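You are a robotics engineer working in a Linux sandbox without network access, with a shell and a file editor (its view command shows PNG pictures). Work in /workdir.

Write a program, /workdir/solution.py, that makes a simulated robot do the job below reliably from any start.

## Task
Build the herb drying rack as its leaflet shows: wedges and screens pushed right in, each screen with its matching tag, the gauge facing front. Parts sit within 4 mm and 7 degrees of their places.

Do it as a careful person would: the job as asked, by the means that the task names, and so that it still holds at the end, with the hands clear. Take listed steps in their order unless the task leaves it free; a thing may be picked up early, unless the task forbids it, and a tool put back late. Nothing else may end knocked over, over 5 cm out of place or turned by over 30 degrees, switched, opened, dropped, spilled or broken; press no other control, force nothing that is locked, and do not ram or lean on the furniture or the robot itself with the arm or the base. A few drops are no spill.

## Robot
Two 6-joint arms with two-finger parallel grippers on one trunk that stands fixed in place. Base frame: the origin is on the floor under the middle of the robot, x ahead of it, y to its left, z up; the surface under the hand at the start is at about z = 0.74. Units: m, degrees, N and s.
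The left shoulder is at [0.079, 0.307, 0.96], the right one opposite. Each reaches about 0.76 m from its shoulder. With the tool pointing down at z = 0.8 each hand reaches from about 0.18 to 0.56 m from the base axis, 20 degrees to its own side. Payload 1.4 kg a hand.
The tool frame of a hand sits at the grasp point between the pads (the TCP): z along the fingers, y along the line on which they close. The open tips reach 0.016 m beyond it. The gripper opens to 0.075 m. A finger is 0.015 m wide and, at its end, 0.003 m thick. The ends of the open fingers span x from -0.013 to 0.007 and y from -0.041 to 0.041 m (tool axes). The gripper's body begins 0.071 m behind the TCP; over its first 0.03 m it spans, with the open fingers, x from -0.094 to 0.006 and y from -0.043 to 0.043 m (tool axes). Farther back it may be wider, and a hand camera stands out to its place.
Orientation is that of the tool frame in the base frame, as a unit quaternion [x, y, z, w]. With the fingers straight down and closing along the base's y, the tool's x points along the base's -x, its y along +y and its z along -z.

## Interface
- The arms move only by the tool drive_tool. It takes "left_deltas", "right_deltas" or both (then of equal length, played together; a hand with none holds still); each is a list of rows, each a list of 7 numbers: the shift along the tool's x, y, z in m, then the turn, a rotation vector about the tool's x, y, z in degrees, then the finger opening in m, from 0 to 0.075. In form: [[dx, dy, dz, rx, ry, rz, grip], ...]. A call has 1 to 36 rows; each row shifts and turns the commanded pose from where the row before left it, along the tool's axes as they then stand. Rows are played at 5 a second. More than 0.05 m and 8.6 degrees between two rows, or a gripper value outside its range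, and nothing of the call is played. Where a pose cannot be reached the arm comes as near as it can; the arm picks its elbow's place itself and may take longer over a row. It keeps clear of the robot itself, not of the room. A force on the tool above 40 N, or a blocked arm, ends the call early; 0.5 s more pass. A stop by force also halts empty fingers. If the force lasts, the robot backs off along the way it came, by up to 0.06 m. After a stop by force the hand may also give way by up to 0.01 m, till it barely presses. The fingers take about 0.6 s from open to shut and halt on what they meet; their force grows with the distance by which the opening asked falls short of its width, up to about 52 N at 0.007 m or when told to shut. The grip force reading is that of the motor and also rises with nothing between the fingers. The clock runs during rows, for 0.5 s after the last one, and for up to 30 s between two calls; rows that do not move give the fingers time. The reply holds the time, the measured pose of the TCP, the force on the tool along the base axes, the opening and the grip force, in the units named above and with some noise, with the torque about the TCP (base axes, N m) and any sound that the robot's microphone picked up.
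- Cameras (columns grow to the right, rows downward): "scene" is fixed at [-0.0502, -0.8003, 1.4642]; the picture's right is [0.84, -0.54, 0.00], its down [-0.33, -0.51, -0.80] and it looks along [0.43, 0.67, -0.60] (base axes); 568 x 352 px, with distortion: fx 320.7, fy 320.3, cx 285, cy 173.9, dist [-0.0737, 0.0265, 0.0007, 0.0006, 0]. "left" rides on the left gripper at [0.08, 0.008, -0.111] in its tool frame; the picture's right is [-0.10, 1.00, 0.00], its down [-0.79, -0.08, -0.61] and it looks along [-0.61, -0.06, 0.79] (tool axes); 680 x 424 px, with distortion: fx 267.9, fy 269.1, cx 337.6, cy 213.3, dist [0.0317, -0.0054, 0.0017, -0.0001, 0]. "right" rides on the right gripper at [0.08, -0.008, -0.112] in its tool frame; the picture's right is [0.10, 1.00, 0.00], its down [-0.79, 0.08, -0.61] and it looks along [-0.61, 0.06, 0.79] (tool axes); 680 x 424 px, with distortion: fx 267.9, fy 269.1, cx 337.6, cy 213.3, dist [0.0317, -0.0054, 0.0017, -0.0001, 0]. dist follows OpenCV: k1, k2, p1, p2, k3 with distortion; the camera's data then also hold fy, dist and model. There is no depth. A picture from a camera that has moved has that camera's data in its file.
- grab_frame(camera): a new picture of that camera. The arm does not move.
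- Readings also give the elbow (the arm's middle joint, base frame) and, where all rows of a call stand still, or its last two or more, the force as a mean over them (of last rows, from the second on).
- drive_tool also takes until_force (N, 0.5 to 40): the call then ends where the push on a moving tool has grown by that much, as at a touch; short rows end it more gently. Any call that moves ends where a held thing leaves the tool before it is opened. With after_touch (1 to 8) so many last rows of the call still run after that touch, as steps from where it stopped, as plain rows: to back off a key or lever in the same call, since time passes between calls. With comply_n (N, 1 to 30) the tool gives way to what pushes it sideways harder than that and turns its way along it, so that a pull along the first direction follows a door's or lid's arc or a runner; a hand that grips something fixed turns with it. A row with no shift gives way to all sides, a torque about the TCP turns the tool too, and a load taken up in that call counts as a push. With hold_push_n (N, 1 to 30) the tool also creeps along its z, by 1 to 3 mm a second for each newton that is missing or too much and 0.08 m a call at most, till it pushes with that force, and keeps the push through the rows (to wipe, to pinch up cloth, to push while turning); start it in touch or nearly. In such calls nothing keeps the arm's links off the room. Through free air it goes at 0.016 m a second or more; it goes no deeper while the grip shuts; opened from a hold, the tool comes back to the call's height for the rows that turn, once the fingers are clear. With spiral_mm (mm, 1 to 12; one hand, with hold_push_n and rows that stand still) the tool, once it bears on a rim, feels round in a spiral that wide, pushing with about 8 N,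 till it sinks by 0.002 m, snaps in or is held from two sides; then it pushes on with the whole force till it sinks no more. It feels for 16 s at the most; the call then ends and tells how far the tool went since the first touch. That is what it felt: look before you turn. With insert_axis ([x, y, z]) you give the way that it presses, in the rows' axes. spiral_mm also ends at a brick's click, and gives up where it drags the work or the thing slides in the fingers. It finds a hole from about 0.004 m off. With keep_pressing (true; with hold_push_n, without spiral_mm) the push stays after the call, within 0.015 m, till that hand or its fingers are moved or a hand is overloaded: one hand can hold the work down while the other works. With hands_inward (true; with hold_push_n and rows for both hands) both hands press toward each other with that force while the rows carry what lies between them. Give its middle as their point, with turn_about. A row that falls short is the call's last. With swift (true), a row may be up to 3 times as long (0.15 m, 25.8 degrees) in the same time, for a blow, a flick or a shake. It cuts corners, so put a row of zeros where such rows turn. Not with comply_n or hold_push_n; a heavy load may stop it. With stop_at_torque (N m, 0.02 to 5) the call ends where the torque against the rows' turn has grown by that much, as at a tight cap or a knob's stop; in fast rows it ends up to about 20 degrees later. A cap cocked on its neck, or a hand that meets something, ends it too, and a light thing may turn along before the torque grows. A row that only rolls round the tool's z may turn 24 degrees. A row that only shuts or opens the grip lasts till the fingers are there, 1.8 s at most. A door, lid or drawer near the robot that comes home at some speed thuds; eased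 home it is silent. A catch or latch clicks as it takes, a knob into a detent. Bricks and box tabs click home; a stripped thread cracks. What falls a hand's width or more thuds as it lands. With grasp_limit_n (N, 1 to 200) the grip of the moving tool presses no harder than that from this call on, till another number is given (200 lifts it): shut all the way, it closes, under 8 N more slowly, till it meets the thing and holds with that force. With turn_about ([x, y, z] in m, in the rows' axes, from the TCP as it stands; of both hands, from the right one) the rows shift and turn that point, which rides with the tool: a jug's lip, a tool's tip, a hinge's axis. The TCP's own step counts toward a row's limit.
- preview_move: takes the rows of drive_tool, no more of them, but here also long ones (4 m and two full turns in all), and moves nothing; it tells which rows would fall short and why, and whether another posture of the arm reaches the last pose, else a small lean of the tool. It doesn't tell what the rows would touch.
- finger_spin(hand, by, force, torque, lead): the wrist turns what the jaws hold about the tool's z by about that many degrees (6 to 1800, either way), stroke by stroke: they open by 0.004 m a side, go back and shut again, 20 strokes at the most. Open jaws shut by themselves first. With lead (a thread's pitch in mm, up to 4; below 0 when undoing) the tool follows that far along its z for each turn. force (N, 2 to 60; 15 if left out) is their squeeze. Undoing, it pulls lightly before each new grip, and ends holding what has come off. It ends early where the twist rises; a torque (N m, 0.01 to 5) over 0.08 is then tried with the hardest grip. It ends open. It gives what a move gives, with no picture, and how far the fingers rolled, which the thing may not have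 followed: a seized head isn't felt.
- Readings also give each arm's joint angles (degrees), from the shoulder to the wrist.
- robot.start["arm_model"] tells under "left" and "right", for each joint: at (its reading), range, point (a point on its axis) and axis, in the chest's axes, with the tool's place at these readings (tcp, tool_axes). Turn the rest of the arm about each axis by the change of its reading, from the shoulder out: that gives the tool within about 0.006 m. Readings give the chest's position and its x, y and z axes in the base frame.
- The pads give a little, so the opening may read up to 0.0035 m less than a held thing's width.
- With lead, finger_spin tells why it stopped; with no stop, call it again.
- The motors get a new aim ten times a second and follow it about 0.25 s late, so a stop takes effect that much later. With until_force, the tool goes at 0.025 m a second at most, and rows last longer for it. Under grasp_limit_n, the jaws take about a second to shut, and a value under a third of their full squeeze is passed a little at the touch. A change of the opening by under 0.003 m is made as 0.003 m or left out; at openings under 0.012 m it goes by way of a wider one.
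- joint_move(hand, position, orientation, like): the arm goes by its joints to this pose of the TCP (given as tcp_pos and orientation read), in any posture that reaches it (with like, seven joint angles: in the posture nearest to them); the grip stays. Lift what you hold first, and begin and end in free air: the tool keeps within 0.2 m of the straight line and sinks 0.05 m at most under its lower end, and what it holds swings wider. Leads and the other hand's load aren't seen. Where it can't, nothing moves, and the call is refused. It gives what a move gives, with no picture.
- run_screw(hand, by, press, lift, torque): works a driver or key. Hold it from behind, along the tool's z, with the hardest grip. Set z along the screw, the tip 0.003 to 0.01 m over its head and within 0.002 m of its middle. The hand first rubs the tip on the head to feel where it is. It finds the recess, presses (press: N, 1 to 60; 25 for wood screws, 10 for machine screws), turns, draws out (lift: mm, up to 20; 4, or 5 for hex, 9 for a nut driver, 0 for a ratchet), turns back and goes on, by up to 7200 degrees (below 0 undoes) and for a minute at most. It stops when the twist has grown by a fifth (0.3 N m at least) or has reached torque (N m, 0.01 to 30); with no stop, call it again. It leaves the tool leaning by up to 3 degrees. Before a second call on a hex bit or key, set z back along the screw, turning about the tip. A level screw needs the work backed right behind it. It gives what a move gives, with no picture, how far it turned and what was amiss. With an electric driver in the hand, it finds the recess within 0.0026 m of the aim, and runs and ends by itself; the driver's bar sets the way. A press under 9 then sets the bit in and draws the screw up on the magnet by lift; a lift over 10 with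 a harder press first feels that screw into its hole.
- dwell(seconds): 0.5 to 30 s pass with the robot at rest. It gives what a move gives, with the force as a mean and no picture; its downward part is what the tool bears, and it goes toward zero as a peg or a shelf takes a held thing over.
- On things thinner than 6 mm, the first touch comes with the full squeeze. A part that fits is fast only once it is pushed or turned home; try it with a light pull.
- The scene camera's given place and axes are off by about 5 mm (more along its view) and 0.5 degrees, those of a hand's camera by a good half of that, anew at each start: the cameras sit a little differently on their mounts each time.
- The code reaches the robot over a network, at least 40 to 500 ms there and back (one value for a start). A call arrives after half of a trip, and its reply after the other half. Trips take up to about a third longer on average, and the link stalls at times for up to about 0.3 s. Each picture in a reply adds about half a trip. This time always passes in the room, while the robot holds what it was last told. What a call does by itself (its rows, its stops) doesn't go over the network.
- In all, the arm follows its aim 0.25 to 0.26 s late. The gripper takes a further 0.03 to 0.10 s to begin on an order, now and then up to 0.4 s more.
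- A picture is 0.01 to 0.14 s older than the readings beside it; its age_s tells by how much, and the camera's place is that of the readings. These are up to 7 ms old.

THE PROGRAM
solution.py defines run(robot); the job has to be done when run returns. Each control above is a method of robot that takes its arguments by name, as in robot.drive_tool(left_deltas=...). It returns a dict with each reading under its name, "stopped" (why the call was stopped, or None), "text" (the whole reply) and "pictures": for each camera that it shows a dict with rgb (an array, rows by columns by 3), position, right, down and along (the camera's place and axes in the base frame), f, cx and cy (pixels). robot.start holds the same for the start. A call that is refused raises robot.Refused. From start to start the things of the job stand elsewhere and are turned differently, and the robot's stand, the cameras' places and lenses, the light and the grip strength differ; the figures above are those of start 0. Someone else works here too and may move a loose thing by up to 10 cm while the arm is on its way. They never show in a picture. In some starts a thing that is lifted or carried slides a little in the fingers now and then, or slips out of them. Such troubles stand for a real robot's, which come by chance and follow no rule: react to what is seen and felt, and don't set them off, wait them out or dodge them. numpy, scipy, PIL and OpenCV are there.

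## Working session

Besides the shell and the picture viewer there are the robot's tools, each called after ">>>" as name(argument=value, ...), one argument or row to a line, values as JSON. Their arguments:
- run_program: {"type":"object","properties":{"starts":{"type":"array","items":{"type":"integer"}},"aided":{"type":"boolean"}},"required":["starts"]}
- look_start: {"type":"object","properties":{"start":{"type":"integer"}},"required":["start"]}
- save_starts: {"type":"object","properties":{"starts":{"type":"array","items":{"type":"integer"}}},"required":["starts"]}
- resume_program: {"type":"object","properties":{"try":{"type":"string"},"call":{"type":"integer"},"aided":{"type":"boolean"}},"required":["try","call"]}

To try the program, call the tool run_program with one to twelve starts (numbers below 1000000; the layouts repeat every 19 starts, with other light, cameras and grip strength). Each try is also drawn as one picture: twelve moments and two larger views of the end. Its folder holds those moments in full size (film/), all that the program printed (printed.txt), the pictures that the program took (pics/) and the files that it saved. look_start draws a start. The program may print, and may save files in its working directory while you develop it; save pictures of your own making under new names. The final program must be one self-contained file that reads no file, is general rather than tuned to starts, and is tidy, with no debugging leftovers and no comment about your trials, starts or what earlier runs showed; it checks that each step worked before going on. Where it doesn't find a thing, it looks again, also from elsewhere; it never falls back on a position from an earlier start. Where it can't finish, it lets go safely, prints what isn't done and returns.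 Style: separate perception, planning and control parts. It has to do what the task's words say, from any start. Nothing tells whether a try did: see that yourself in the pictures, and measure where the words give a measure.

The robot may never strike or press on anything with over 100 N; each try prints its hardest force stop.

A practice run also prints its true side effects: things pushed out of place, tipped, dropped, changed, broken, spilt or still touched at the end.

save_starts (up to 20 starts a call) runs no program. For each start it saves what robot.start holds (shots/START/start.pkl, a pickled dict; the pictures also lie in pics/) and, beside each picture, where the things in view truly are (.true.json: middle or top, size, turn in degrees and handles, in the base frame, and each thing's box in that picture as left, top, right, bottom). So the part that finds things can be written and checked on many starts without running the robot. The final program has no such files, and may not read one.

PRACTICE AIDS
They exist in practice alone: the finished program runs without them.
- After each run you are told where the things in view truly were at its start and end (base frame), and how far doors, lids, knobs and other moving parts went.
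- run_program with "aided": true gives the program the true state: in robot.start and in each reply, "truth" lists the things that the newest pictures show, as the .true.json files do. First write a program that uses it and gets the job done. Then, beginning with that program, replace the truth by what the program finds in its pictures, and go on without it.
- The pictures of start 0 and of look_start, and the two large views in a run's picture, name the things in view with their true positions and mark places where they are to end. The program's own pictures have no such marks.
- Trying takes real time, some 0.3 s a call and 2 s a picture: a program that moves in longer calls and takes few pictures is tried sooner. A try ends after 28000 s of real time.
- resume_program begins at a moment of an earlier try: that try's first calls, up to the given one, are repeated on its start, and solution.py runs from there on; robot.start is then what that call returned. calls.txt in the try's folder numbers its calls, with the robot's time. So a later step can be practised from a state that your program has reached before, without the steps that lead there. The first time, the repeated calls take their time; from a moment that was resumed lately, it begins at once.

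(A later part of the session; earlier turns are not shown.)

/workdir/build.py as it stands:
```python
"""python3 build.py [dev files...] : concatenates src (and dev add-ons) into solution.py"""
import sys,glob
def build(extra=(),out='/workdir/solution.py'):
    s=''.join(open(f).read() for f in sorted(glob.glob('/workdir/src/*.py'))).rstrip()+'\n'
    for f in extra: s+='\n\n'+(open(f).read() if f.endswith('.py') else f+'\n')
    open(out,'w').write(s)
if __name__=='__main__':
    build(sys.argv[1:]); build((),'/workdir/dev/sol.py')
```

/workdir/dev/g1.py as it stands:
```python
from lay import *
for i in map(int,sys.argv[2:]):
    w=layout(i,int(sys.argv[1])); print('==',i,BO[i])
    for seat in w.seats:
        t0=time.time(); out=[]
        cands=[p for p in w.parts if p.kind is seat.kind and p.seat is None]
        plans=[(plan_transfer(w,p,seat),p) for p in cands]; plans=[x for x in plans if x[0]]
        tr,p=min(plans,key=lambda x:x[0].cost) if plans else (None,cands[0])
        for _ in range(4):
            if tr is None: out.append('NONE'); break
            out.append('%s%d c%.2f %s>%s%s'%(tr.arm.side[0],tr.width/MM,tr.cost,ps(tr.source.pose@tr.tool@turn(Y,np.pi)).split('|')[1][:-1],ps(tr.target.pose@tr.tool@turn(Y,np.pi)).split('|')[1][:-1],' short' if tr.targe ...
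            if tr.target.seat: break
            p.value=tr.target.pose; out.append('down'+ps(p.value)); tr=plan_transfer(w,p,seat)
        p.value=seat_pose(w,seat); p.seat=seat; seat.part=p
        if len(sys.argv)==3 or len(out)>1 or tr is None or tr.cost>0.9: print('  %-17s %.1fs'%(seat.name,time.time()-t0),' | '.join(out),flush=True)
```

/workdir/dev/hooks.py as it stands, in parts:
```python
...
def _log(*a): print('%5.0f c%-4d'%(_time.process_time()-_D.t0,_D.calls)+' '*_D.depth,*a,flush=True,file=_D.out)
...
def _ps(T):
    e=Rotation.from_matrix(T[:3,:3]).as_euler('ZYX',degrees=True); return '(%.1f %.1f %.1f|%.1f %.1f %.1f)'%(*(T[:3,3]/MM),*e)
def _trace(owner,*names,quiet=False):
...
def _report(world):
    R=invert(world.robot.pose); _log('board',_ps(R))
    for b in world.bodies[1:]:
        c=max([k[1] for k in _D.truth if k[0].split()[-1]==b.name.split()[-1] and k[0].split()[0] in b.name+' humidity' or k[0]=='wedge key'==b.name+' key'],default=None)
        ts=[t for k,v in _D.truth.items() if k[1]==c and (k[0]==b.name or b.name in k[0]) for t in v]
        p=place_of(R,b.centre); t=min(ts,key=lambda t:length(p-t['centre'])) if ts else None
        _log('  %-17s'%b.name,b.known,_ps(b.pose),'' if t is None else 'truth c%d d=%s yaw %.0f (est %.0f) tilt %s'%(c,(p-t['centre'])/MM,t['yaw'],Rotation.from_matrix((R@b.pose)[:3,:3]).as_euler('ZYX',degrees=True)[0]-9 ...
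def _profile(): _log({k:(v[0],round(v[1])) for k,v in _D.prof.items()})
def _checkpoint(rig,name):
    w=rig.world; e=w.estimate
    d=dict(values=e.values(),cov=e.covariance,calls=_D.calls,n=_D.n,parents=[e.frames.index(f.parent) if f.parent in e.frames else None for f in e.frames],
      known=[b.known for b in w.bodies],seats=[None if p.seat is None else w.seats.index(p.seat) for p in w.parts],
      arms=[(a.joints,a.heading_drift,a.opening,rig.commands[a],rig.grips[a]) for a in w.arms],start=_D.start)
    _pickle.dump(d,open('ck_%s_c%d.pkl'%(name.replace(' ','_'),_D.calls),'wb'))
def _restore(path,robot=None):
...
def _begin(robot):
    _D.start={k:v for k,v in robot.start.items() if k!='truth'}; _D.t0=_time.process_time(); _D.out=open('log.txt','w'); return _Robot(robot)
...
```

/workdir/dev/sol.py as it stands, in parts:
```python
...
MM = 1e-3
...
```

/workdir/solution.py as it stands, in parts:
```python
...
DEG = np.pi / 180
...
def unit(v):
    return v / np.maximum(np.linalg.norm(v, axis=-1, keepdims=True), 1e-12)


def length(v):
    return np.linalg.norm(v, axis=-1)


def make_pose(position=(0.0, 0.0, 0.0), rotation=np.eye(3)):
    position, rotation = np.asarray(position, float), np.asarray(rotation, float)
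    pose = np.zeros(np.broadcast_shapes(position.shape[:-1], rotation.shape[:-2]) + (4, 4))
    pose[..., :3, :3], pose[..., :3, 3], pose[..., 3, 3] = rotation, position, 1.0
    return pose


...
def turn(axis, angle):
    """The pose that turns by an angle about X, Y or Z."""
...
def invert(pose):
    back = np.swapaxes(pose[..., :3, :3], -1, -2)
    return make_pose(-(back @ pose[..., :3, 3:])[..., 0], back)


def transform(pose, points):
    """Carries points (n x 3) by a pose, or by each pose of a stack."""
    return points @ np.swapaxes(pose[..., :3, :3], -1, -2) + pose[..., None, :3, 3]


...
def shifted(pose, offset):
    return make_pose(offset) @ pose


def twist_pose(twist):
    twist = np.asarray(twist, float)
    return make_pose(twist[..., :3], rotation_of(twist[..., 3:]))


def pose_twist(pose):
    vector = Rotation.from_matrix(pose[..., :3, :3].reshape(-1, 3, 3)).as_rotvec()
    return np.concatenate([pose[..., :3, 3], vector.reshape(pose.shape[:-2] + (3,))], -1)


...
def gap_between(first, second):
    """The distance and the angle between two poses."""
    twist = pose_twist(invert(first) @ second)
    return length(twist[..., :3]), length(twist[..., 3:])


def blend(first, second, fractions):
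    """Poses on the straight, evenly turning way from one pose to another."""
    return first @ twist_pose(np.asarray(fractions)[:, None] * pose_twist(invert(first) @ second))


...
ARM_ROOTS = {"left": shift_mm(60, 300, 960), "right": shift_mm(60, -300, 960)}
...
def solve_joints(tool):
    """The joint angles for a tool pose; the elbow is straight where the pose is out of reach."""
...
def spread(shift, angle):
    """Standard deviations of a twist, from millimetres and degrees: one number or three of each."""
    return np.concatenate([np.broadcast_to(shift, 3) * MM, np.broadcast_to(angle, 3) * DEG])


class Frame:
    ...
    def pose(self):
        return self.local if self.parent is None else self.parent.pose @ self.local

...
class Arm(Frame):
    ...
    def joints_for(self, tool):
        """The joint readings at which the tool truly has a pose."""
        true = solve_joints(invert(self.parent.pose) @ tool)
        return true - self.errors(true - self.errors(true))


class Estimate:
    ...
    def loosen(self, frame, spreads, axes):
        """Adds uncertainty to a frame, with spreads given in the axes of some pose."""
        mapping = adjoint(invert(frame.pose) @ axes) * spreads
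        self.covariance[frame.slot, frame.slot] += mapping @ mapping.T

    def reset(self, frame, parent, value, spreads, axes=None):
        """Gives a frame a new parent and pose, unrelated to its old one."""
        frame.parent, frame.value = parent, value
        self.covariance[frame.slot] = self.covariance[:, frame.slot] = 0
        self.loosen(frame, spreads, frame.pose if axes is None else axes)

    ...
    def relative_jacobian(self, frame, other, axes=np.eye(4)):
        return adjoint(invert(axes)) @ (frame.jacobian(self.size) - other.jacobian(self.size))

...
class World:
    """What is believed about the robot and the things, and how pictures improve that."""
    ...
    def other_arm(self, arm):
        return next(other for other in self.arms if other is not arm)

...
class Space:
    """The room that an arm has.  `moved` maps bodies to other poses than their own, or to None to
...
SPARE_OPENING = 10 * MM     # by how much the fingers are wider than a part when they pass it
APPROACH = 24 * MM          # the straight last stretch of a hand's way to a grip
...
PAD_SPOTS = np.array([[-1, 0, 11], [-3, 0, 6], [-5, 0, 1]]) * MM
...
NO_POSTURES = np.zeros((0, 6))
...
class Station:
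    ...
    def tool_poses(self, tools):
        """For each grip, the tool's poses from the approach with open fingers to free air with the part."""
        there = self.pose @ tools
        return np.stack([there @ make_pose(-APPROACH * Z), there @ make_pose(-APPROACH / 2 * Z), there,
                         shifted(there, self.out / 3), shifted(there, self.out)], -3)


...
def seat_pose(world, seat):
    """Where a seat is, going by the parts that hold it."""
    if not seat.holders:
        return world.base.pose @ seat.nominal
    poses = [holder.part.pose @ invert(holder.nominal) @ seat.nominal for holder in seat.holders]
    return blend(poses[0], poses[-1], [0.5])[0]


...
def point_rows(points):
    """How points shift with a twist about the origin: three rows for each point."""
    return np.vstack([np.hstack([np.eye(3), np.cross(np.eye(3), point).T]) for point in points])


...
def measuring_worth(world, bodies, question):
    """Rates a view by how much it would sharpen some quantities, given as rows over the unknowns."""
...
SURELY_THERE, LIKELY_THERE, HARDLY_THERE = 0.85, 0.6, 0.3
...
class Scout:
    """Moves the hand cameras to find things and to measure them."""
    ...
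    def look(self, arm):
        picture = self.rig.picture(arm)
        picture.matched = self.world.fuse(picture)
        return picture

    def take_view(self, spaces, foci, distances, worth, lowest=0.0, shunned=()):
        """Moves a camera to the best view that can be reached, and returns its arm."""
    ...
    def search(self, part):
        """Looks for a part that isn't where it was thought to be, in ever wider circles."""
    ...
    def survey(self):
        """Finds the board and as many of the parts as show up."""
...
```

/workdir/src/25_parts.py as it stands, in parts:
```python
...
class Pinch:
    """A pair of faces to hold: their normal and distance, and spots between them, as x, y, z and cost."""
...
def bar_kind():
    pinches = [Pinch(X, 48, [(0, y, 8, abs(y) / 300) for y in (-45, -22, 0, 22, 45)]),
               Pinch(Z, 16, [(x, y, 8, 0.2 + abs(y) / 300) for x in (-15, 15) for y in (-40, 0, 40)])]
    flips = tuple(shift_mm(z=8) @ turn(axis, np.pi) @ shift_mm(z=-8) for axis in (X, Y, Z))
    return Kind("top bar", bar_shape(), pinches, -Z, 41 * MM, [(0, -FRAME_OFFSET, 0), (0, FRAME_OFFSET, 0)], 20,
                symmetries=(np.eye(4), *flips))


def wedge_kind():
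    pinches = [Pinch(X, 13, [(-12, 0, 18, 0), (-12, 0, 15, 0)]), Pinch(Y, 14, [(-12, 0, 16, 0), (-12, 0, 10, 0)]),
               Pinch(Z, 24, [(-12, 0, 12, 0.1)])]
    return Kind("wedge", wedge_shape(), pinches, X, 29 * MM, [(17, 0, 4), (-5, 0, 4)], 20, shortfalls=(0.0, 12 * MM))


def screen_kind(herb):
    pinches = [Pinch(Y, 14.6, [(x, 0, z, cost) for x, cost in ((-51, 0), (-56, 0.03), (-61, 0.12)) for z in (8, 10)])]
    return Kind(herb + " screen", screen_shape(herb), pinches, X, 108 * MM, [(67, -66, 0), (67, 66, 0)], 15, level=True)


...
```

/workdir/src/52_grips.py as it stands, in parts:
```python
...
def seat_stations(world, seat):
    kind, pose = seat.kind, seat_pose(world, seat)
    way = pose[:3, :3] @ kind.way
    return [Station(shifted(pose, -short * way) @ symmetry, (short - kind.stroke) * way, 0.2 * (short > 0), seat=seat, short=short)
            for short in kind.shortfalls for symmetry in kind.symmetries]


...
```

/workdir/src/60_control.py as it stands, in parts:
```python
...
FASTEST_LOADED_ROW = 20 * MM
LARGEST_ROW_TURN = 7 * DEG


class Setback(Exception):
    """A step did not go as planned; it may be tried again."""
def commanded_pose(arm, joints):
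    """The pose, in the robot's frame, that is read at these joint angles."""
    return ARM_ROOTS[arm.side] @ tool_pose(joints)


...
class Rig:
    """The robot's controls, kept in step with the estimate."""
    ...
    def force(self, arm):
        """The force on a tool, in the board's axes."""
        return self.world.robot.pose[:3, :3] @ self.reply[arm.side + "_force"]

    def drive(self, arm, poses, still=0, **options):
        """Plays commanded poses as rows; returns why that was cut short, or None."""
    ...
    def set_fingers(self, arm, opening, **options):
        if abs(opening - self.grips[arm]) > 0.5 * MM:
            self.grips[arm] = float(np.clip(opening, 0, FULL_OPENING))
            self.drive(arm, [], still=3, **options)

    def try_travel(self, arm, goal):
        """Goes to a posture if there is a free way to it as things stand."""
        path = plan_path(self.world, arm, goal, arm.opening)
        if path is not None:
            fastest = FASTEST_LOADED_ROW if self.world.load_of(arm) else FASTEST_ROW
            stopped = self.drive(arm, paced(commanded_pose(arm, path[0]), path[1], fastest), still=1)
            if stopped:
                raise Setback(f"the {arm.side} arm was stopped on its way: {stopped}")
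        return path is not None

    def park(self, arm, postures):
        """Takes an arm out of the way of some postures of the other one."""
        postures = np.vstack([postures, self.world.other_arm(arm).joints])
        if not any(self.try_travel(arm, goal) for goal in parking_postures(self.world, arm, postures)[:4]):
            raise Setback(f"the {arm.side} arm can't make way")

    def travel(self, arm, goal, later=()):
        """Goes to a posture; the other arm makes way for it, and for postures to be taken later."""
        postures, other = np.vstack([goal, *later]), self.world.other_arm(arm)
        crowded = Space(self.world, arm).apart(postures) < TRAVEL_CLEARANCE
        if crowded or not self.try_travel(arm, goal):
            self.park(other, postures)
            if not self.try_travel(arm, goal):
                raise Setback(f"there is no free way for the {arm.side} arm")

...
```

```bash
cd /workdir && python3 - <<'E'
p='/workdir/src/25_parts.py'; s=open(p).read()
s=s.replace("for y in (-45, -22, 0, 22, 45)]),","for y in range(-88, 89, 22)]),")
s=s.replace("Pinch(X, 13, [(-12, 0, 18, 0), (-12, 0, 15, 0)])","Pinch(X, 13, [(-12, 0, z, 0) for z in (15, 18, 20)])")
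s=s.replace("15, level=True)","15, level=True,\n                shortfalls=(0.0, 25 * MM))")
open(p,'w').write(s)
p='/workdir/src/52_grips.py'; s=open(p).read()
s=s.replace("0.2 * (short > 0)","0.4 * (short > 0)")
open(p,'w').write(s)
E
python3 build.py; cd dev; export OMP_NUM_THREADS=1 OPENBLAS_NUM_THREADS=1; (python3 g1.py 0 0 1 2 3 4 5 6 7 8 > /tmp/a.txt 2>&1 & python3 g1.py 0 9 10 11 12 13 14 15 16 17 18 > /tmp/b.txt 2>&1; wait); cat /tmp/a.txt /tmp/b.txt | grep -v "wedge.*c[01].[0-9][0-9] [^|]*$" | cut -c1-170
```

```text
== 0 (0.452, -0.122, -5)
  top bar           4.4s r48 c2.91 0 -5 -0>79 -5 0 | down(-122 -31 0|169 -0 0) | r48 c0.96 79 30 0>-90 30 -0
  nettle screen     1.3s r14 c1.06 -0 -15 -0>-0 -15 -0 short
  nettle tag        3.3s l4 c3.69 -90 35 0>-142 35 0 | down(-113 17 0|-52 -0 0) | l36 c0.80 -52 -55 0>-0 -55 -0
  calendula tag     2.8s l4 c3.66 -90 -0 0>4 -0 0 | down(-117 43 0|94 -0 0) | r36 c0.80 94 -55 0>-0 -55 -0
  lavender screen   2.1s r14 c1.02 -0 -20 0>-0 -20 0 short
  lavender tag      1.0s l36 c1.30 -0 -55 -0>-0 -55 -0
  chamomile tag     0.8s l36 c1.30 -0 -55 -0>-0 -55 -0
== 1 (0.406, -0.108, 0)
  nettle screen     1.2s r14 c1.23 -0 -15 -0>-0 -15 -0 short
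  nettle tag        3.3s l4 c3.62 90 30 0>85 30 -0 | down(5 152 0|-5 -0 0) | l36 c0.80 -5 -55 0>-0 -55 -0
  calendula tag     3.6s l4 c3.68 90 15 -0>92 15 -0 | down(122 231 0|2 -0 0) | r36 c0.83 2 -50 -0>-0 -50 -0
  lavender screen   9.6s r14 c1.86 -0 -15 -0>-0 -15 -0 short
  lavender tag      1.1s l4 c1.38 -90 -20 0>-90 -20 0
  chamomile tag     0.9s l4 c1.26 -90 -25 0>-90 -25 0
== 2 (0.435, -0.058, 5)
  top bar           4.5s r48 c4.82 0 -10 0>138 80 0 | down(-30 -111 98|-132 0 90) | r48 c0.18 138 30 0>90 -60 0
  nettle screen     1.3s r14 c0.98 -0 -15 -0>-0 -15 -0 short
  nettle tag        3.6s l4 c3.69 -90 -5 0>-40 -5 0 | down(-110 -28 0|50 -0 0) | r36 c0.82 50 -55 0>-0 -55 -0
  calendula tag     3.0s l4 c3.65 90 15 -0>-176 15 -0 | down(-117 43 0|94 -0 0) | r36 c0.80 94 -55 0>-0 -55 -0
  lavender screen   9.1s r14 c1.86 -0 -15 -0>-0 -15 -0 short
  lavender tag      0.7s l4 c1.01 -90 -20 0>-90 -20 0
  chamomile tag     0.7s l4 c1.11 -90 -25 0>-90 -25 0
== 3 (0.495, -0.036, 0)
  top bar           4.9s r48 c4.97 0 -10 0>-128 80 0 | down(-132 -248 98|-38 0 90) | l16 c0.33 -38 -85 0>85 -0 -90
  nettle tag        2.2s l36 c1.78 -0 -55 -0>-0 -55 -0
  calendula tag     0.6s l36 c1.54 -0 -55 -0>-0 -55 -0
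  lavender tag      0.7s l36 c1.30 -0 -55 -0>-0 -55 -0
  chamomile tag     0.6s l36 c1.30 -0 -55 -0>-0 -55 -0
== 4 (0.472, 0.011, -2)
  top bar           4.3s r48 c4.61 10 25 -0>-75 -65 0 | down(55 -378 98|-165 0 90) | r48 c0.22 105 25 0>90 -65 0
  nettle tag        3.5s l4 c3.61 90 30 0>-161 30 -0 | down(-117 -80 0|109 -0 -0) | r36 c0.80 109 -55 -0>-0 -55 -0
  calendula tag     0.9s l36 c1.68 -0 -65 -0>-0 -65 -0
  lavender tag      0.9s l4 c1.04 -90 -20 0>-90 -20 0
  chamomile tag     0.8s l4 c1.02 90 15 -0>90 15 -0
== 5 (0.509, -0.094, -2)
  top bar           3.3s r48 c5.02 0 -15 0>-89 75 0 | down(-114 -1 98|1 0 90) | l16 c0.33 1 -85 -0>85 -0 -90
  nettle tag        0.9s l36 c1.31 -0 -55 -0>-0 -55 -0
  calendula tag     0.8s l36 c1.33 -0 -55 -0>-0 -55 -0
  lavender tag      0.7s l36 c1.30 -0 -55 -0>-0 -55 -0
  chamomile tag     0.7s l36 c1.30 -0 -55 -0>-0 -55 -0
== 6 (0.437, -0.032, 0)
  top bar           4.5s r48 c4.84 0 -10 0>138 80 0 | down(-30 -111 98|-132 0 90) | r48 c0.15 138 35 0>90 -55 0
  nettle screen     1.2s r14 c0.93 -0 -15 -0>-0 -15 -0 short
  nettle tag        2.6s l4 c3.60 -90 35 0>-170 35 0 | down(-66 -113 0|-80 -0 0) | l36 c0.80 -80 -55 -0>-0 -55 -0
  calendula tag     2.6s l4 c3.67 90 5 0>16 5 -0 | down(70 285 0|-74 -0 0) | l36 c0.80 -74 -55 0>-0 -55 -0
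  lavender screen   10.0s l14 c1.83 -0 -15 -0>-0 -15 -0 short
  lavender tag      0.7s l4 c0.92 -90 -15 -0>-90 -15 -0
  chamomile tag     0.8s l4 c1.16 -90 -20 0>-90 -20 0
== 7 (0.428, -0.138, -1)
  top bar           4.9s r48 c2.69 0 -0 0>101 -0 0 | down(-92 23 0|-169 -0 0) | r48 c1.06 101 30 0>-90 30 -0
  nettle tag        3.2s l4 c3.85 90 30 0>-176 30 -0 | down(-92 30 0|94 -0 -0) | r36 c0.80 94 -55 0>-0 -55 -0
  calendula tag     3.0s l4 c3.85 90 -0 0>16 0 -0 | down(70 285 0|-74 -0 0) | l36 c0.80 -74 -55 0>-0 -55 -0
  lavender screen   9.1s r14 c1.86 -0 -15 -0>-0 -15 -0 short
  lavender tag      1.0s l36 c1.30 -0 -55 -0>-0 -55 -0
  chamomile tag     0.8s l36 c1.48 -0 -55 -0>-0 -55 -0
  gauge             2.4s r14 c2.56 -12 3 0>-99 -60 0 | down(-68 -370 0|-9 -0 0) | r44 c0.29 -9 -65 0>-0 -65 -0
== 8 (0.481, -0.069, -5)
  top bar           4.4s r48 c4.80 0 10 0>51 -80 -0 | down(139 -375 98|141 0 -90) | r48 c0.21 -129 30 -0>90 -60 0
  left wedge        1.3s NONE
  nettle screen     1.5s r14 c0.94 -0 -15 -0>-0 -15 -0 short
  nettle tag        1.0s l36 c1.45 -0 -55 -0>-0 -55 -0
  calendula tag     1.0s l36 c1.33 -0 -55 -0>-0 -55 -0
  lavender tag      0.9s l36 c1.30 -0 -55 -0>-0 -55 -0
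  chamomile tag     0.7s l36 c1.30 -0 -55 -0>-0 -55 -0
== 9 (0.481, -0.048, -6)
  top bar           4.2s r48 c4.69 0 5 0>13 -85 -0 | down(-55 93 98|103 0 -90) | r48 c0.30 13 -50 -0>-90 40 0
  nettle screen     1.6s r14 c0.93 -0 -15 -0>-0 -15 -0 short
  nettle tag        1.0s l36 c1.37 -0 -55 -0>-0 -55 -0
  calendula tag     0.9s l36 c1.30 -0 -55 -0>-0 -55 -0
  lavender tag      0.9s l36 c1.30 -0 -55 -0>-0 -55 -0
  chamomile tag     0.8s l36 c1.30 -0 -55 -0>-0 -55 -0
== 10 (0.405, 0.048, 2)
  top bar           5.0s r48 c2.43 0 -0 0>62 -0 0 | down(-92 21 0|152 -0 0) | l48 c0.55 -118 30 -0>90 30 0
  nettle screen     1.8s r14 c1.19 -0 -15 -0>-0 -15 -0 short
  nettle tag        3.0s l4 c3.60 -90 35 0>-144 35 0 | down(-82 22 0|-54 -0 0) | l36 c0.80 -54 -55 -0>-0 -55 -0
  calendula tag     2.9s l4 c3.62 -90 20 0>-170 20 0 | down(-92 -154 0|-80 -0 -0) | l36 c0.80 -80 -55 -0>-0 -55 -0
  lavender screen   8.3s l14 c1.86 -0 -15 -0>-0 -15 -0 short
  chamomile screen  5.8s r14 c2.20 -1 -15 0>112 -15 0 | down(-99 -218 0|-68 -0 0) | l14 c0.48 -68 -10 0>-0 -10 -0
  chamomile tag     0.8s l4 c0.92 -90 -5 0>-90 -5 0
== 11 (0.452, -0.074, 3)
  top bar           5.1s r48 c4.90 0 -10 0>-139 80 0 | down(1 -359 98|-49 0 90) | r48 c0.25 -139 25 0>90 -65 0
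  left wedge        1.2s NONE
  nettle tag        3.2s l4 c3.61 90 30 0>-165 30 -0 | down(-85 -19 0|105 -0 0) | r36 c0.80 105 -55 -0>-0 -55 -0
  calendula tag     3.5s l4 c3.66 90 15 -0>74 15 -0 | down(93 172 0|-16 -0 -0) | l36 c0.83 -16 -50 0>-0 -50 -0
  lavender screen   2.1s r14 c1.69 -0 -15 -0>-0 -15 -0 short
  lavender tag      1.0s l36 c1.43 -0 -55 -0>-0 -55 -0
  chamomile tag     0.8s l36 c1.62 -0 -55 -0>-0 -55 -0
== 12 (0.381, -0.126, -5)
  top bar           4.5s r48 c2.29 0 5 0>101 5 0 | down(-92 23 0|-169 -0 0) | r48 c0.46 101 25 0>-90 25 -0
  nettle screen     6.3s NONE
  nettle tag        3.7s r4 c3.93 90 -25 -0>30 -25 -0 | down(-46 -110 0|-60 -0 0) | l36 c0.80 -60 -55 -0>-0 -55 -0
  calendula tag     2.2s l4 c3.78 -90 30 -0>-12 30 0 | down(-93 297 0|78 -0 0) | r36 c0.97 78 -50 0>-0 -50 -0
  lavender screen   8.0s r14 c1.86 -0 -15 -0>-0 -15 -0 short
  lavender tag      1.1s l4 c1.41 -90 -20 0>-90 -20 0
  chamomile tag     0.8s l4 c1.30 -90 -25 0>-90 -25 0
<sys>:0: UserWarning: Gimbal lock detected. Setting third angle to zero since it is not possible to uniquely determine all angles.
== 13 (0.473, -0.136, -4)
  top bar           4.5s r48 c4.56 -99 20 0>-92 -70 -0 | down(-25 -367 98|-2 0 -90) | r48 c0.26 88 30 -0>90 -60 0
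  nettle screen     1.2s r14 c0.99 -0 -20 0>-0 -20 0 short
  nettle tag        0.9s r36 c1.31 -0 -60 0>-0 -60 0
  calendula tag     0.7s l36 c1.60 -0 -55 -0>-0 -55 -0
  lavender tag      0.9s l36 c1.30 -0 -55 -0>-0 -55 -0
  chamomile tag     0.8s l36 c1.30 -0 -55 -0>-0 -55 -0
== 14 (0.445, 0.069, 1)
  top bar           3.3s r48 c4.28 96 20 0>73 -70 -0 | down(-124 304 98|163 0 -90) | l48 c0.15 73 35 -0>-90 -55 0
  nettle screen     2.1s r14 c0.93 -0 -15 -0>-0 -15 -0 short
  nettle tag        2.4s l4 c3.66 -90 -0 0>-10 -0 0 | down(-99 51 0|80 -0 0) | r36 c0.80 80 -55 0>-0 -55 -0
  calendula tag     0.9s l36 c1.30 -0 -55 -0>-0 -55 -0
  lavender screen   1.3s l14 c1.64 -0 -15 -0>-0 -15 -0 short
missing 15 wedge
== 15 (0.402, -0.023, 0)
  nettle screen     1.5s r14 c1.19 -0 -15 -0>-0 -15 -0 short
  nettle tag        3.5s l4 c3.63 -90 5 0>-25 5 0 | down(-109 43 0|65 -0 0) | r36 c0.80 65 -55 0>-0 -55 -0
  calendula tag     3.1s l4 c3.62 90 10 0>24 10 -0 | down(-115 -100 0|-66 -0 0) | l36 c0.80 -66 -55 0>-0 -55 -0
  lavender screen   8.5s l14 c1.86 -0 -15 -0>-0 -15 -0 short
== 16 (0.399, -0.049, 6)
  top bar           5.1s r48 c2.62 0 -5 -0>79 -5 0 | down(-122 -31 0|169 -0 0) | r48 c0.64 79 30 0>-90 30 -0
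  nettle tag        3.0s r4 c4.06 90 -35 0>25 -35 -0 | down(-106 -354 0|-65 -0 0) | r36 c0.80 -65 -55 -0>-0 -55 -0
  calendula tag     2.8s l4 c3.66 -90 -0 0>4 -0 0 | down(-117 43 0|94 -0 0) | r36 c0.80 94 -55 0>-0 -55 -0
  lavender screen   9.4s l14 c1.86 -0 -15 -0>-0 -15 -0 short
== 17 (0.484, -0.04, -7)
  top bar           4.8s r48 c4.71 0 10 0>-24 -80 -0 | down(-60 -17 98|66 0 -90) | r48 c0.17 156 30 -0>90 -60 0
  nettle screen     1.8s r14 c0.93 -0 -15 -0>-0 -15 -0 short
  nettle tag        1.0s l36 c1.31 -0 -55 -0>-0 -55 -0
  calendula screen  2.3s NONE
  calendula tag     0.8s l36 c1.30 -0 -55 -0>-0 -55 -0
  lavender tag      0.8s l36 c1.30 -0 -55 -0>-0 -55 -0
  chamomile tag     0.7s l36 c1.30 -0 -55 -0>-0 -55 -0
== 18 (0.414, 0, -6)
  top bar           5.1s r48 c4.70 0 10 0>102 -80 -0 | down(-115 294 98|-168 0 -90) | l48 c0.15 102 35 -0>-90 -55 0
  nettle screen     1.7s r14 c1.17 -0 -15 -0>-0 -15 -0 short
  nettle tag        3.0s l4 c3.76 -90 15 0>-142 15 0 | down(-113 17 0|-52 -0 0) | l36 c0.80 -52 -55 0>-0 -55 -0
  calendula tag     2.8s l4 c3.69 -90 10 0>4 10 0 | down(-117 43 0|94 -0 0) | r36 c0.80 94 -55 0>-0 -55 -0
  lavender screen   7.0s l14 c1.86 -0 -15 -0>-0 -15 -0 short
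```

```bash
cd /workdir && python3 - <<'E'
p='/workdir/src/25_parts.py'; s=open(p).read()
s=s.replace("[(0, y, 8, abs(y) / 300) for y in range(-88, 89, 22)]","[(0, y, z, abs(y) / 300) for y in range(-84, 85, 28) for z in (4, 8, 12)]")
s=s.replace("for z in (8, 10)])]","for z in (8, 10, 12)])]")
s=s.replace("Pinch(X, 13, [(-12, 0, z, 0) for z in (15, 18, 20)]), Pinch(Y, 14, [(-12, 0, 16, 0), (-12, 0, 10, 0)]),\n               Pinch(Z, 24, [(-12, 0, 12, 0.1)])]",
 "Pinch(X, 13, [(-12, y, z, 0) for y in (-4, 0, 4) for z in (15, 18, 20)]),\n               Pinch(Y, 14, [(x, 0, z, 0) for x in (-12, -15) for z in (6, 12, 18)]),\n               Pinch(Z, 24, [(-12, y, 12, 0.1) for y in (-4, 0, 4)])]")
open(p,'w').write(s)
E
python3 build.py; cd dev; export OMP_NUM_THREADS=1 OPENBLAS_NUM_THREADS=1; (python3 g1.py 0 0 1 2 3 4 5 6 7 8 > /tmp/a.txt 2>&1 & python3 g1.py 0 9 10 11 12 13 14 15 16 17 18 > /tmp/b.txt 2>&1; wait); cat /tmp/a.txt /tmp/b.txt | grep -v "wedge.*c[01].[0-9][0-9] [^|]*$" | grep -v " tag " | cut -c1-170
```

```text
== 0 (0.452, -0.122, -5)
  nettle screen     1.8s r14 c0.93 -0 -15 -0>-0 -15 -0 short
== 1 (0.406, -0.108, 0)
  nettle screen     2.1s r14 c1.01 -0 -15 -0>-0 -15 -0 short
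  lavender screen   2.4s r14 c1.62 -0 -15 -0>-0 -15 -0 short
== 2 (0.435, -0.058, 5)
  top bar           6.8s r48 c2.23 0 -15 0>87 -15 0 | down(-71 27 0|177 -0 0) | l48 c0.68 -93 -50 -0>-90 -50 0
  lavender screen   3.1s r14 c1.62 -0 -15 -0>-0 -15 -0 short
== 3 (0.495, -0.036, 0)
  top bar           5.3s r48 c4.77 0 -30 0>131 60 0 | down(-134 -293 98|-139 0 90) | r16 c0.32 -139 65 0>-115 0 90
== 4 (0.472, 0.011, -2)
  top bar           5.8s r48 c4.50 10 30 0>71 -60 0 | down(-135 -279 98|-19 0 90) | r48 c0.23 71 25 0>90 -65 0
== 5 (0.509, -0.094, -2)
  top bar           5.2s r48 c4.77 0 -30 0>-93 60 0 | down(-97 -100 98|-3 0 90) | l16 c0.33 -3 -85 -0>85 -0 -90
== 6 (0.437, -0.032, 0)
  lavender screen   3.0s l14 c1.60 -0 -15 -0>-0 -15 -0 short
== 7 (0.428, -0.138, -1)
  lavender screen   3.2s r14 c1.62 -0 -15 -0>-0 -15 -0 short
  gauge             2.8s r14 c2.56 -12 3 0>-48 -60 0 | down(-10 -337 0|42 -0 0) | r44 c0.29 42 -60 -0>-0 -60 0
== 8 (0.481, -0.069, -5)
  top bar           6.8s r48 c4.65 0 -30 0>137 60 0 | down(-138 -71 98|-133 0 90) | r48 c0.21 137 30 0>90 -60 0
== 9 (0.481, -0.048, -6)
  top bar           3.3s r48 c1.02 0 -55 0>90 -55 0
== 10 (0.405, 0.048, 2)
  nettle screen     2.8s r14 c1.00 -0 -15 -0>-0 -15 -0 short
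  lavender screen   2.5s l14 c1.62 -0 -15 -0>-0 -15 -0 short
  chamomile screen  6.7s r14 c1.98 -1 -15 0>90 -15 0 | down(-57 -365 0|-90 -0 0) | r14 c0.49 -90 -20 0>-0 -20 0
== 11 (0.452, -0.074, 3)
  top bar           5.1s r48 c4.70 0 -30 0>98 60 0 | down(-114 -320 98|-172 0 90) | r48 c0.26 -82 25 0>90 -65 0
  lavender screen   2.9s r14 c1.54 -0 -15 -0>-0 -15 -0 short
== 12 (0.381, -0.126, -5)
  nettle screen     5.2s r14 c1.94 -0 5 -0>-87 5 -0 | down(-57 -352 0|-87 -0 0) | r14 c0.52 -87 -25 0>-0 -25 0
  lavender screen   3.0s r14 c1.62 -0 -15 -0>-0 -15 -0 short
<sys>:0: UserWarning: Gimbal lock detected. Setting third angle to zero since it is not possible to uniquely determine all angles.
== 13 (0.473, -0.136, -4)
  top bar           6.2s r48 c4.52 -99 15 0>-46 -75 -0 | down(-83 -115 98|44 0 -90) | r48 c0.26 134 25 0>90 -65 -0
== 14 (0.445, 0.069, 1)
  top bar           5.9s r48 c1.87 -84 20 0>-23 20 -0 | down(-57 -330 0|-113 -0 0) | l48 c0.54 -23 -55 -0>-90 -55 0
  lavender screen   2.0s l14 c1.52 -0 -15 -0>-0 -15 -0 short
missing 15 wedge
== 15 (0.402, -0.023, 0)
  nettle screen     2.5s r14 c1.01 -0 -15 -0>-0 -15 -0 short
  lavender screen   2.9s l14 c1.62 -0 -15 -0>-0 -15 -0 short
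== 16 (0.399, -0.049, 6)
  lavender screen   3.6s r14 c1.62 -0 -15 -0>-0 -15 -0 short
== 17 (0.484, -0.04, -7)
  top bar           3.5s r48 c0.92 0 -55 0>90 -55 0
  calendula screen  3.1s NONE
== 18 (0.414, 0, -6)
  nettle screen     3.0s r14 c1.00 -0 -15 -0>-0 -15 -0 short
  lavender screen   2.2s l14 c1.62 -0 -15 -0>-0 -15 -0 short
```

```bash
cd /workdir && python3 - <<'E'
p='/workdir/src/60_control.py'; s=open(p).read()
s=s.replace('''    def try_travel(self, arm, goal):''','''    def lead(self, arm):
        """The twist, in the tool's axes, by which the command is ahead of the tool."""
        return pose_twist(invert(commanded_pose(arm, arm.joints)) @ self.commands[arm])

    def glide(self, arm, tool, step=4 * MM, lead=np.zeros(6), still=1):
        """Commands a straight move to a true pose of the tool, or beyond it by a lead."""
        goal = commanded_pose(arm, arm.joints_for(tool)) @ twist_pose(lead)
        shift, angle = gap_between(self.commands[arm], goal)
        count = 1 + int(max(shift / step, angle / (LARGEST_ROW_TURN / 2)))
        stopped = self.drive(arm, blend(self.commands[arm], goal, np.arange(1, count + 1) / count), still)
        if stopped:
            raise Setback(f"the {arm.side} arm was stopped: {stopped}")

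    def corrected_lead(self, arm, tool):
        """The lead that should bring the sticking joints nearer to a pose."""
        lead = self.lead(arm) - (1 - SERVO_GAIN) * pose_twist(invert(arm.pose) @ tool)
        return np.clip(lead, -LARGEST_LEAD, LARGEST_LEAD)

    def settle(self, arm, tool, points, tolerance, tries=5):
        """Corrects the command till points that ride with the tool are near their places at a pose."""
        for _ in range(tries):
            if length(transform(arm.pose, points) - transform(tool, points)).max() < tolerance:
                return
            self.glide(arm, tool, lead=self.corrected_lead(arm, tool), still=0)

    def relax(self, arm):
        self.glide(arm, arm.pose)

    def try_travel(self, arm, goal):''')
s=s.replace('''LARGEST_ROW_TURN = 7 * DEG
''','''LARGEST_ROW_TURN = 7 * DEG
SERVO_GAIN = 0.7
LARGEST_LEAD = spread(5, 1.5)
''')
s=s.replace('''    def travel(self, arm, goal, later=()):''','''    def rise(self, arm):
        if arm.pose[2, 3] < 100 * MM:
            self.park(arm, NO_POSTURES)

    def travel(self, arm, goal, later=()):''')
open(p,'w').write(s)
E
cat > src/74_handle.py <<'E'
# ==================================================================================================
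# Task: taking, carrying and fitting parts
# ==================================================================================================

FINGERTIPS = np.array([[0, 0, 10]]) * MM
FRESH_GRIP = spread((1.5, 0.5, 1.5), (0.5, 2.5, 0.5))
CREEP = spread((0.7, 0.1, 0.7), (0.2, 1.5, 0.2))
SLIDE = spread((5, 0.3, 5), (0.5, 12, 0.5))
NUDGED = spread((1.2, 1.2, 0.2), (0.2, 0.2, 1.5))
LET_GO = spread(1.2, 1.5)
HOVER = 6 * MM              # how far a part's tips are from the mouth of the seat at the start of its stroke
STIFFNESS = 1000            # of an arm, in newtons for each metre by which the command is ahead


class Handler:
    """Moves single parts."""

    def __init__(self, scout):
        self.scout, self.rig, self.world = scout, scout.rig, scout.world

    def pad_axes(self, arm):
        return arm.pose @ make_pose(PAD_SPOTS[1])

    def sees(self, arm, part):
        picture = self.scout.look(arm)
        return picture.matched and picture.fits[part].score > LIKELY_THERE

    def take(self, part, transfer):
        arm, rig, estimate = transfer.arm, self.rig, self.world.estimate
        postures = arm.joints_for(transfer.source.tool_poses(transfer.tool))
        rig.set_fingers(arm, min(rig.grips[arm], transfer.width + SPARE_OPENING))
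        rig.travel(arm, postures[0], postures)
        rig.set_fingers(arm, transfer.width + SPARE_OPENING)
        estimate.loosen(part, NUDGED, make_pose(part.centre))
        if not self.sees(arm, part):
            raise Setback(f"the {part.name} isn't where it was")
        tool = part.pose @ transfer.tool
        rig.glide(arm, tool @ make_pose(-1.5 * MM * Z))
        rig.settle(arm, tool, FINGERTIPS, 1 * MM)
        rig.set_fingers(arm, 0.0)
        if not -4 * MM < arm.opening - transfer.width < 2 * MM:
            raise Setback(f"the fingers did not close on the {part.name}")
        pad = make_pose(PAD_SPOTS[1])
        error = pose_twist(invert(arm.pose @ pad) @ tool @ pad) * (1, 0, 1, 0, 1, 0)
        estimate.reset(part, arm, pad @ twist_pose(error) @ invert(transfer.tool @ pad), FRESH_GRIP, self.pad_axes(arm))
        rig.glide(arm, shifted(arm.pose, transfer.source.out))
        self.check_grip(arm, part)

    def check_grip(self, arm, part):
        for spreads in (CREEP, SLIDE):
            self.world.estimate.loosen(part, spreads, self.pad_axes(arm))
            if self.sees(arm, part):
                return
        raise Setback(f"the {part.name} isn't seen in the hand")

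    def observe(self, arm, part, holders, tips, postures):
        """Has the free hand's camera look at a part's tips and at what they go into."""
        world, other = self.world, self.world.other_arm(arm)
        question = np.vstack([point_rows(tips) @ world.estimate.relative_jacobian(part, holder) for holder in holders])
        worth = measuring_worth(world, {part, *holders, world.base}, question)
        space = Space(world, other, other_joints=postures)
        self.scout.take_view({other: space}, tips.mean(0), (0.13, 0.22), worth)
        self.scout.look(other)

    def insert(self, part, station):
        arm, rig, world, seat, kind = part.parent, self.rig, self.world, station.seat, part.kind
        holders = [holder.part for holder in seat.holders] or [world.base]
        offset = invert(seat_pose(world, seat)) @ station.pose
        tips = transform(invert(offset) @ make_pose(-station.short * kind.way), np.array(kind.tips) * MM)
        way, mouth = -unit(station.out), length(station.out) - HOVER

        def goal(distance):
            return shifted(seat_pose(world, seat) @ offset, -distance * way) @ invert(part.value)

        def error():
            gaps = transform(part.pose, tips) - transform(seat_pose(world, seat) @ offset, tips)
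            return -(gaps @ way).min(), length(gaps - np.outer(gaps @ way, way)).max()

        postures = arm.joints_for(station.tool_poses(invert(part.value)))
        rig.travel(arm, postures[-1], postures)
        self.check_grip(arm, part)
        self.observe(arm, part, holders, transform(part.pose, tips), postures)
        rig.glide(arm, goal(mouth + 2 * MM))
        rig.settle(arm, goal(mouth + 2 * MM), transform(part.value, tips), 0.6 * MM)
        self.scout.look(arm)
        for step in range(12):
            _log('  ins', np.array([mouth, *error()]) / MM, rig.force(arm))
            if error()[0] < mouth - 2.5 * MM:
                break
            along = np.pad(way @ arm.pose[:3, :3], (0, 3))
            lead = rig.corrected_lead(arm, goal(error()[0]))
            rig.glide(arm, goal(mouth - 5 * MM), 2 * MM, lead - (lead @ along) * along, still=0)
        else:
            raise Setback(f"the {part.name} does not go in")
        for distance in np.r_[np.arange(mouth - 12 * MM, 0, -15 * MM), 0, np.arange(-3, -kind.push - 1, -3) * MM * (station.short == 0)]:
            rig.glide(arm, goal(distance), 3 * MM, still=2)
            _log('  ins', np.array([distance, *error()]) / MM, rig.force(arm), 'CLICK' * ('click' in rig.reply['text']))
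        rig.relax(arm)
        _log('  relaxed', np.array([*error()]) / MM, rig.force(arm))
        rig.glide(arm, arm.pose, lead=np.pad(-4 * MM * way @ arm.pose[:3, :3], (0, 3)), still=2)
        _log('  pulled', np.array([*error()]) / MM, rig.force(arm))
        rig.glide(arm, goal(-1 * MM))
        rig.relax(arm)
        self.release(part, holders[0])
        part.seat, seat.part = seat, part
        _log('  seen', self.sees(arm, part), 'off', _ps(invert(seat_pose(world, seat)) @ part.pose))

    def release(self, part, parent):
        arm, rig = part.parent, self.rig
        value = part.pose if parent is None else invert(parent.pose) @ part.pose
        self.world.estimate.reset(part, parent, value, LET_GO, make_pose(part.centre))
        rig.set_fingers(arm, arm.opening + SPARE_OPENING)
        rig.glide(arm, arm.pose @ make_pose(-APPROACH * Z))

    def set_down(self, part, station):
        arm, rig = part.parent, self.rig
        postures = arm.joints_for(station.tool_poses(invert(part.value)))
        rig.travel(arm, postures[-1], postures)
        rig.glide(arm, shifted(station.pose, 6 * MM * Z) @ invert(part.value))
        self.check_grip(arm, part)
        for height in (2 * MM, -1 * MM):
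            rig.settle(arm, shifted(station.pose, height * Z) @ invert(part.value), transform(part.value, part.shape.corners), 1 * MM, 3)
        self.release(part, None)
        _log('  seen', self.sees(arm, part), 'off', _ps(invert(station.pose) @ part.pose))

    def fill(self, seat):
        world = self.world
        loose = [part for part in world.parts if part.kind is seat.kind and part.seat is None]
        for part in loose:
            if not part.known:
                self.scout.search(part)
        plans = [(plan_transfer(world, part, seat), part) for part in loose]
        part = min(plans, key=lambda plan: plan[0].cost if plan[0] else np.inf)[1]
        while seat.part is None:
            transfer = plan_transfer(world, part, seat)
            if transfer is None:
                raise Setback(f"no way was found to bring the {part.name} to its seat")
            self.take(part, transfer)
            if transfer.target.seat:
                self.insert(part, transfer.target)
            else:
                self.set_down(part, transfer.target)


E
cat > dev/run_steps.py <<'E'
_trace(Handler,'take','check_grip','observe','insert','release','set_down','fill')
_trace(Scout,'search')
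_pt=plan_transfer
def plan_transfer(w,p,seat,*a):
    t=_pt(w,p,seat,*a)
    _log('plan',p.name,None if t is None else '%s%d c%.2f %s > %s short %d'%(t.arm.side[0],t.width/MM,t.cost,_ps(t.source.pose@t.tool@turn(Y,np.pi)),_ps(t.target.pose@t.tool@turn(Y,np.pi)),t.target.short/MM)); return t
_drive=Rig.drive; _REC=[]
def _drive2(self,arm,poses,still=0,**o):
    r=_drive(self,arm,poses,still,**o); t=self.reply
    _REC.append((arm.side,solve_joints(invert(ARM_ROOTS[arm.side])@self.commands[arm]),arm.joints,t.get(arm.side+'_mean force',t[arm.side+'_force']),t[arm.side+'_moment']))
    for l in t['text'].split('\n'):
        if not l.startswith(('left','right','chest','time','truth','stopped')): _log('TEXT',l[:200])
    return r
Rig.drive=_drive2
_sf=Rig.set_fingers
def _sf2(self,arm,o,**k):
    _sf(self,arm,o,**k)
    if o==0: _log('  width %.1f force %.0f'%(arm.opening/MM,self.reply[arm.side+'_finger_force']))
Rig.set_fingers=_sf2
def run(robot):
    robot=_begin(robot)
    if CK: rig=_restore(CK,robot); world=rig.world; rig.reply=robot.start
    else: world=World(robot.start); rig=Rig(robot,world)
    scout=Scout(rig); handler=Handler(scout)
    try:
        if not CK: scout.survey(); _checkpoint(rig,'survey'); _report(world)
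        for seat in [s for s in world.seats if s.part is None][:STEPS]:
            handler.fill(seat); _checkpoint(rig,seat.name)
    except Exception: _tb.print_exc(file=_sys.stdout)
    _report(world); _profile(); _pickle.dump(_REC,open('rec.pkl','wb'))
E
python3 build.py dev/hooks.py dev/run_steps.py "CK=None;STEPS=3"; python3 -c "import ast;ast.parse(open('solution.py').read())"
```

```text
(no output)
```

>>> run_program(
  starts=[0],
  aided=true,
)

```text
start 0: the program ran to its end; ended at 147 s after 42 calls; force stops 0; side effects: none; picture: runs/011_start0/film.png
truly, at the start (base frame, m): side frame middle [0.575, 0.26, 0.872], turned -95.0 degrees; side frame middle [0.57, 0.208, 0.872], turned 85.0 degrees; top bar middle [0.474, -0.455, 0.76], turned -5.0 degrees; wedge key middle [0.4, -0.573, 0.752], turned 117.0 degrees; wedge key middle [0.257, -0.479, 0.764], turned 27.0 degrees; humidity gauge middle [0.498, -0.523, 0.788], turned -95.0 degrees; nettle screen middle [0.357, -0.32, 0.76], turned -95.0 degrees; nettle tag middle [0.366, 0.22, 0.771], turned -95.0 degrees; calendula screen middle [0.551, 0.075, 0.76], turned -95.0 degrees; calendula tag middle [0.371, 0.282, 0.771], turned -95.0 degrees; lavender screen middle [0.392, 0.089, 0.76], turned -95.0 degrees; lavender tag middle [0.435, 0.214, 0.771], turned -95.0 degrees; chamomile screen middle [0.516, -0.334, 0.76], turned -95.0 degrees; chamomile tag middle [0.441, 0.276, 0.771], turned -95.0 degrees; teal work board middle [0.452, -0.122, 0.757], turned -95.0 degrees; rack base middle [0.527, -0.129, 0.765], turned -95.0 degrees
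truly, at the end (base frame, m): side frame middle [0.575, 0.26, 0.872], turned -95.0 degrees; side frame middle [0.57, 0.208, 0.872], turned 85.0 degrees; top bar middle [0.474, -0.455, 0.76], turned -5.0 degrees; wedge key middle [0.4, -0.573, 0.752], turned 117.0 degrees; wedge key middle [0.257, -0.479, 0.764], turned 27.0 degrees; humidity gauge middle [0.498, -0.523, 0.788], turned -95.0 degrees; nettle screen middle [0.357, -0.32, 0.76], turned -95.0 degrees; calendula screen middle [0.551, 0.075, 0.76], turned -95.0 degrees; lavender screen middle [0.392, 0.089, 0.76], turned -95.0 degrees; lavender tag middle [0.435, 0.214, 0.771], turned -95.0 degrees; chamomile screen middle [0.516, -0.334, 0.76], turned -95.0 degrees; chamomile tag middle [0.441, 0.276, 0.771], turned -95.0 degrees; teal work board middle [0.452, -0.122, 0.757], turned -95.0 degrees; rack base middle [0.527, -0.129, 0.765], turned -95.0 degrees; wrapped soap middle [0.48, -0.788, 0.749], turned -11.0 degrees
Traceback (most recent call last):
  File "solution.py", line 2523, in run
    handler.fill(seat); _checkpoint(rig,seat.name)
    ~~~~~~~~~~~~^^^^^^
  File "solution.py", line 2428, in g
    r=_f(*a,**k)
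  File "solution.py", line 2399, in fill
    self.take(part, transfer)
    ~~~~~~~~~^^^^^^^^^^^^^^^^
  File "solution.py", line 2428, in g
    r=_f(*a,**k)
  File "solution.py", line 2293, in take
    rig.travel(arm, postures[0], postures)
    ~~~~~~~~~~^^^^^^^^^^^^^^^^^^^^^^^^^^^^
  File "solution.py", line 2129, in travel
    raise Setback(f"there is no free way for the {arm.side} arm")
<run_path>.Setback: there is no free way for the left arm
```

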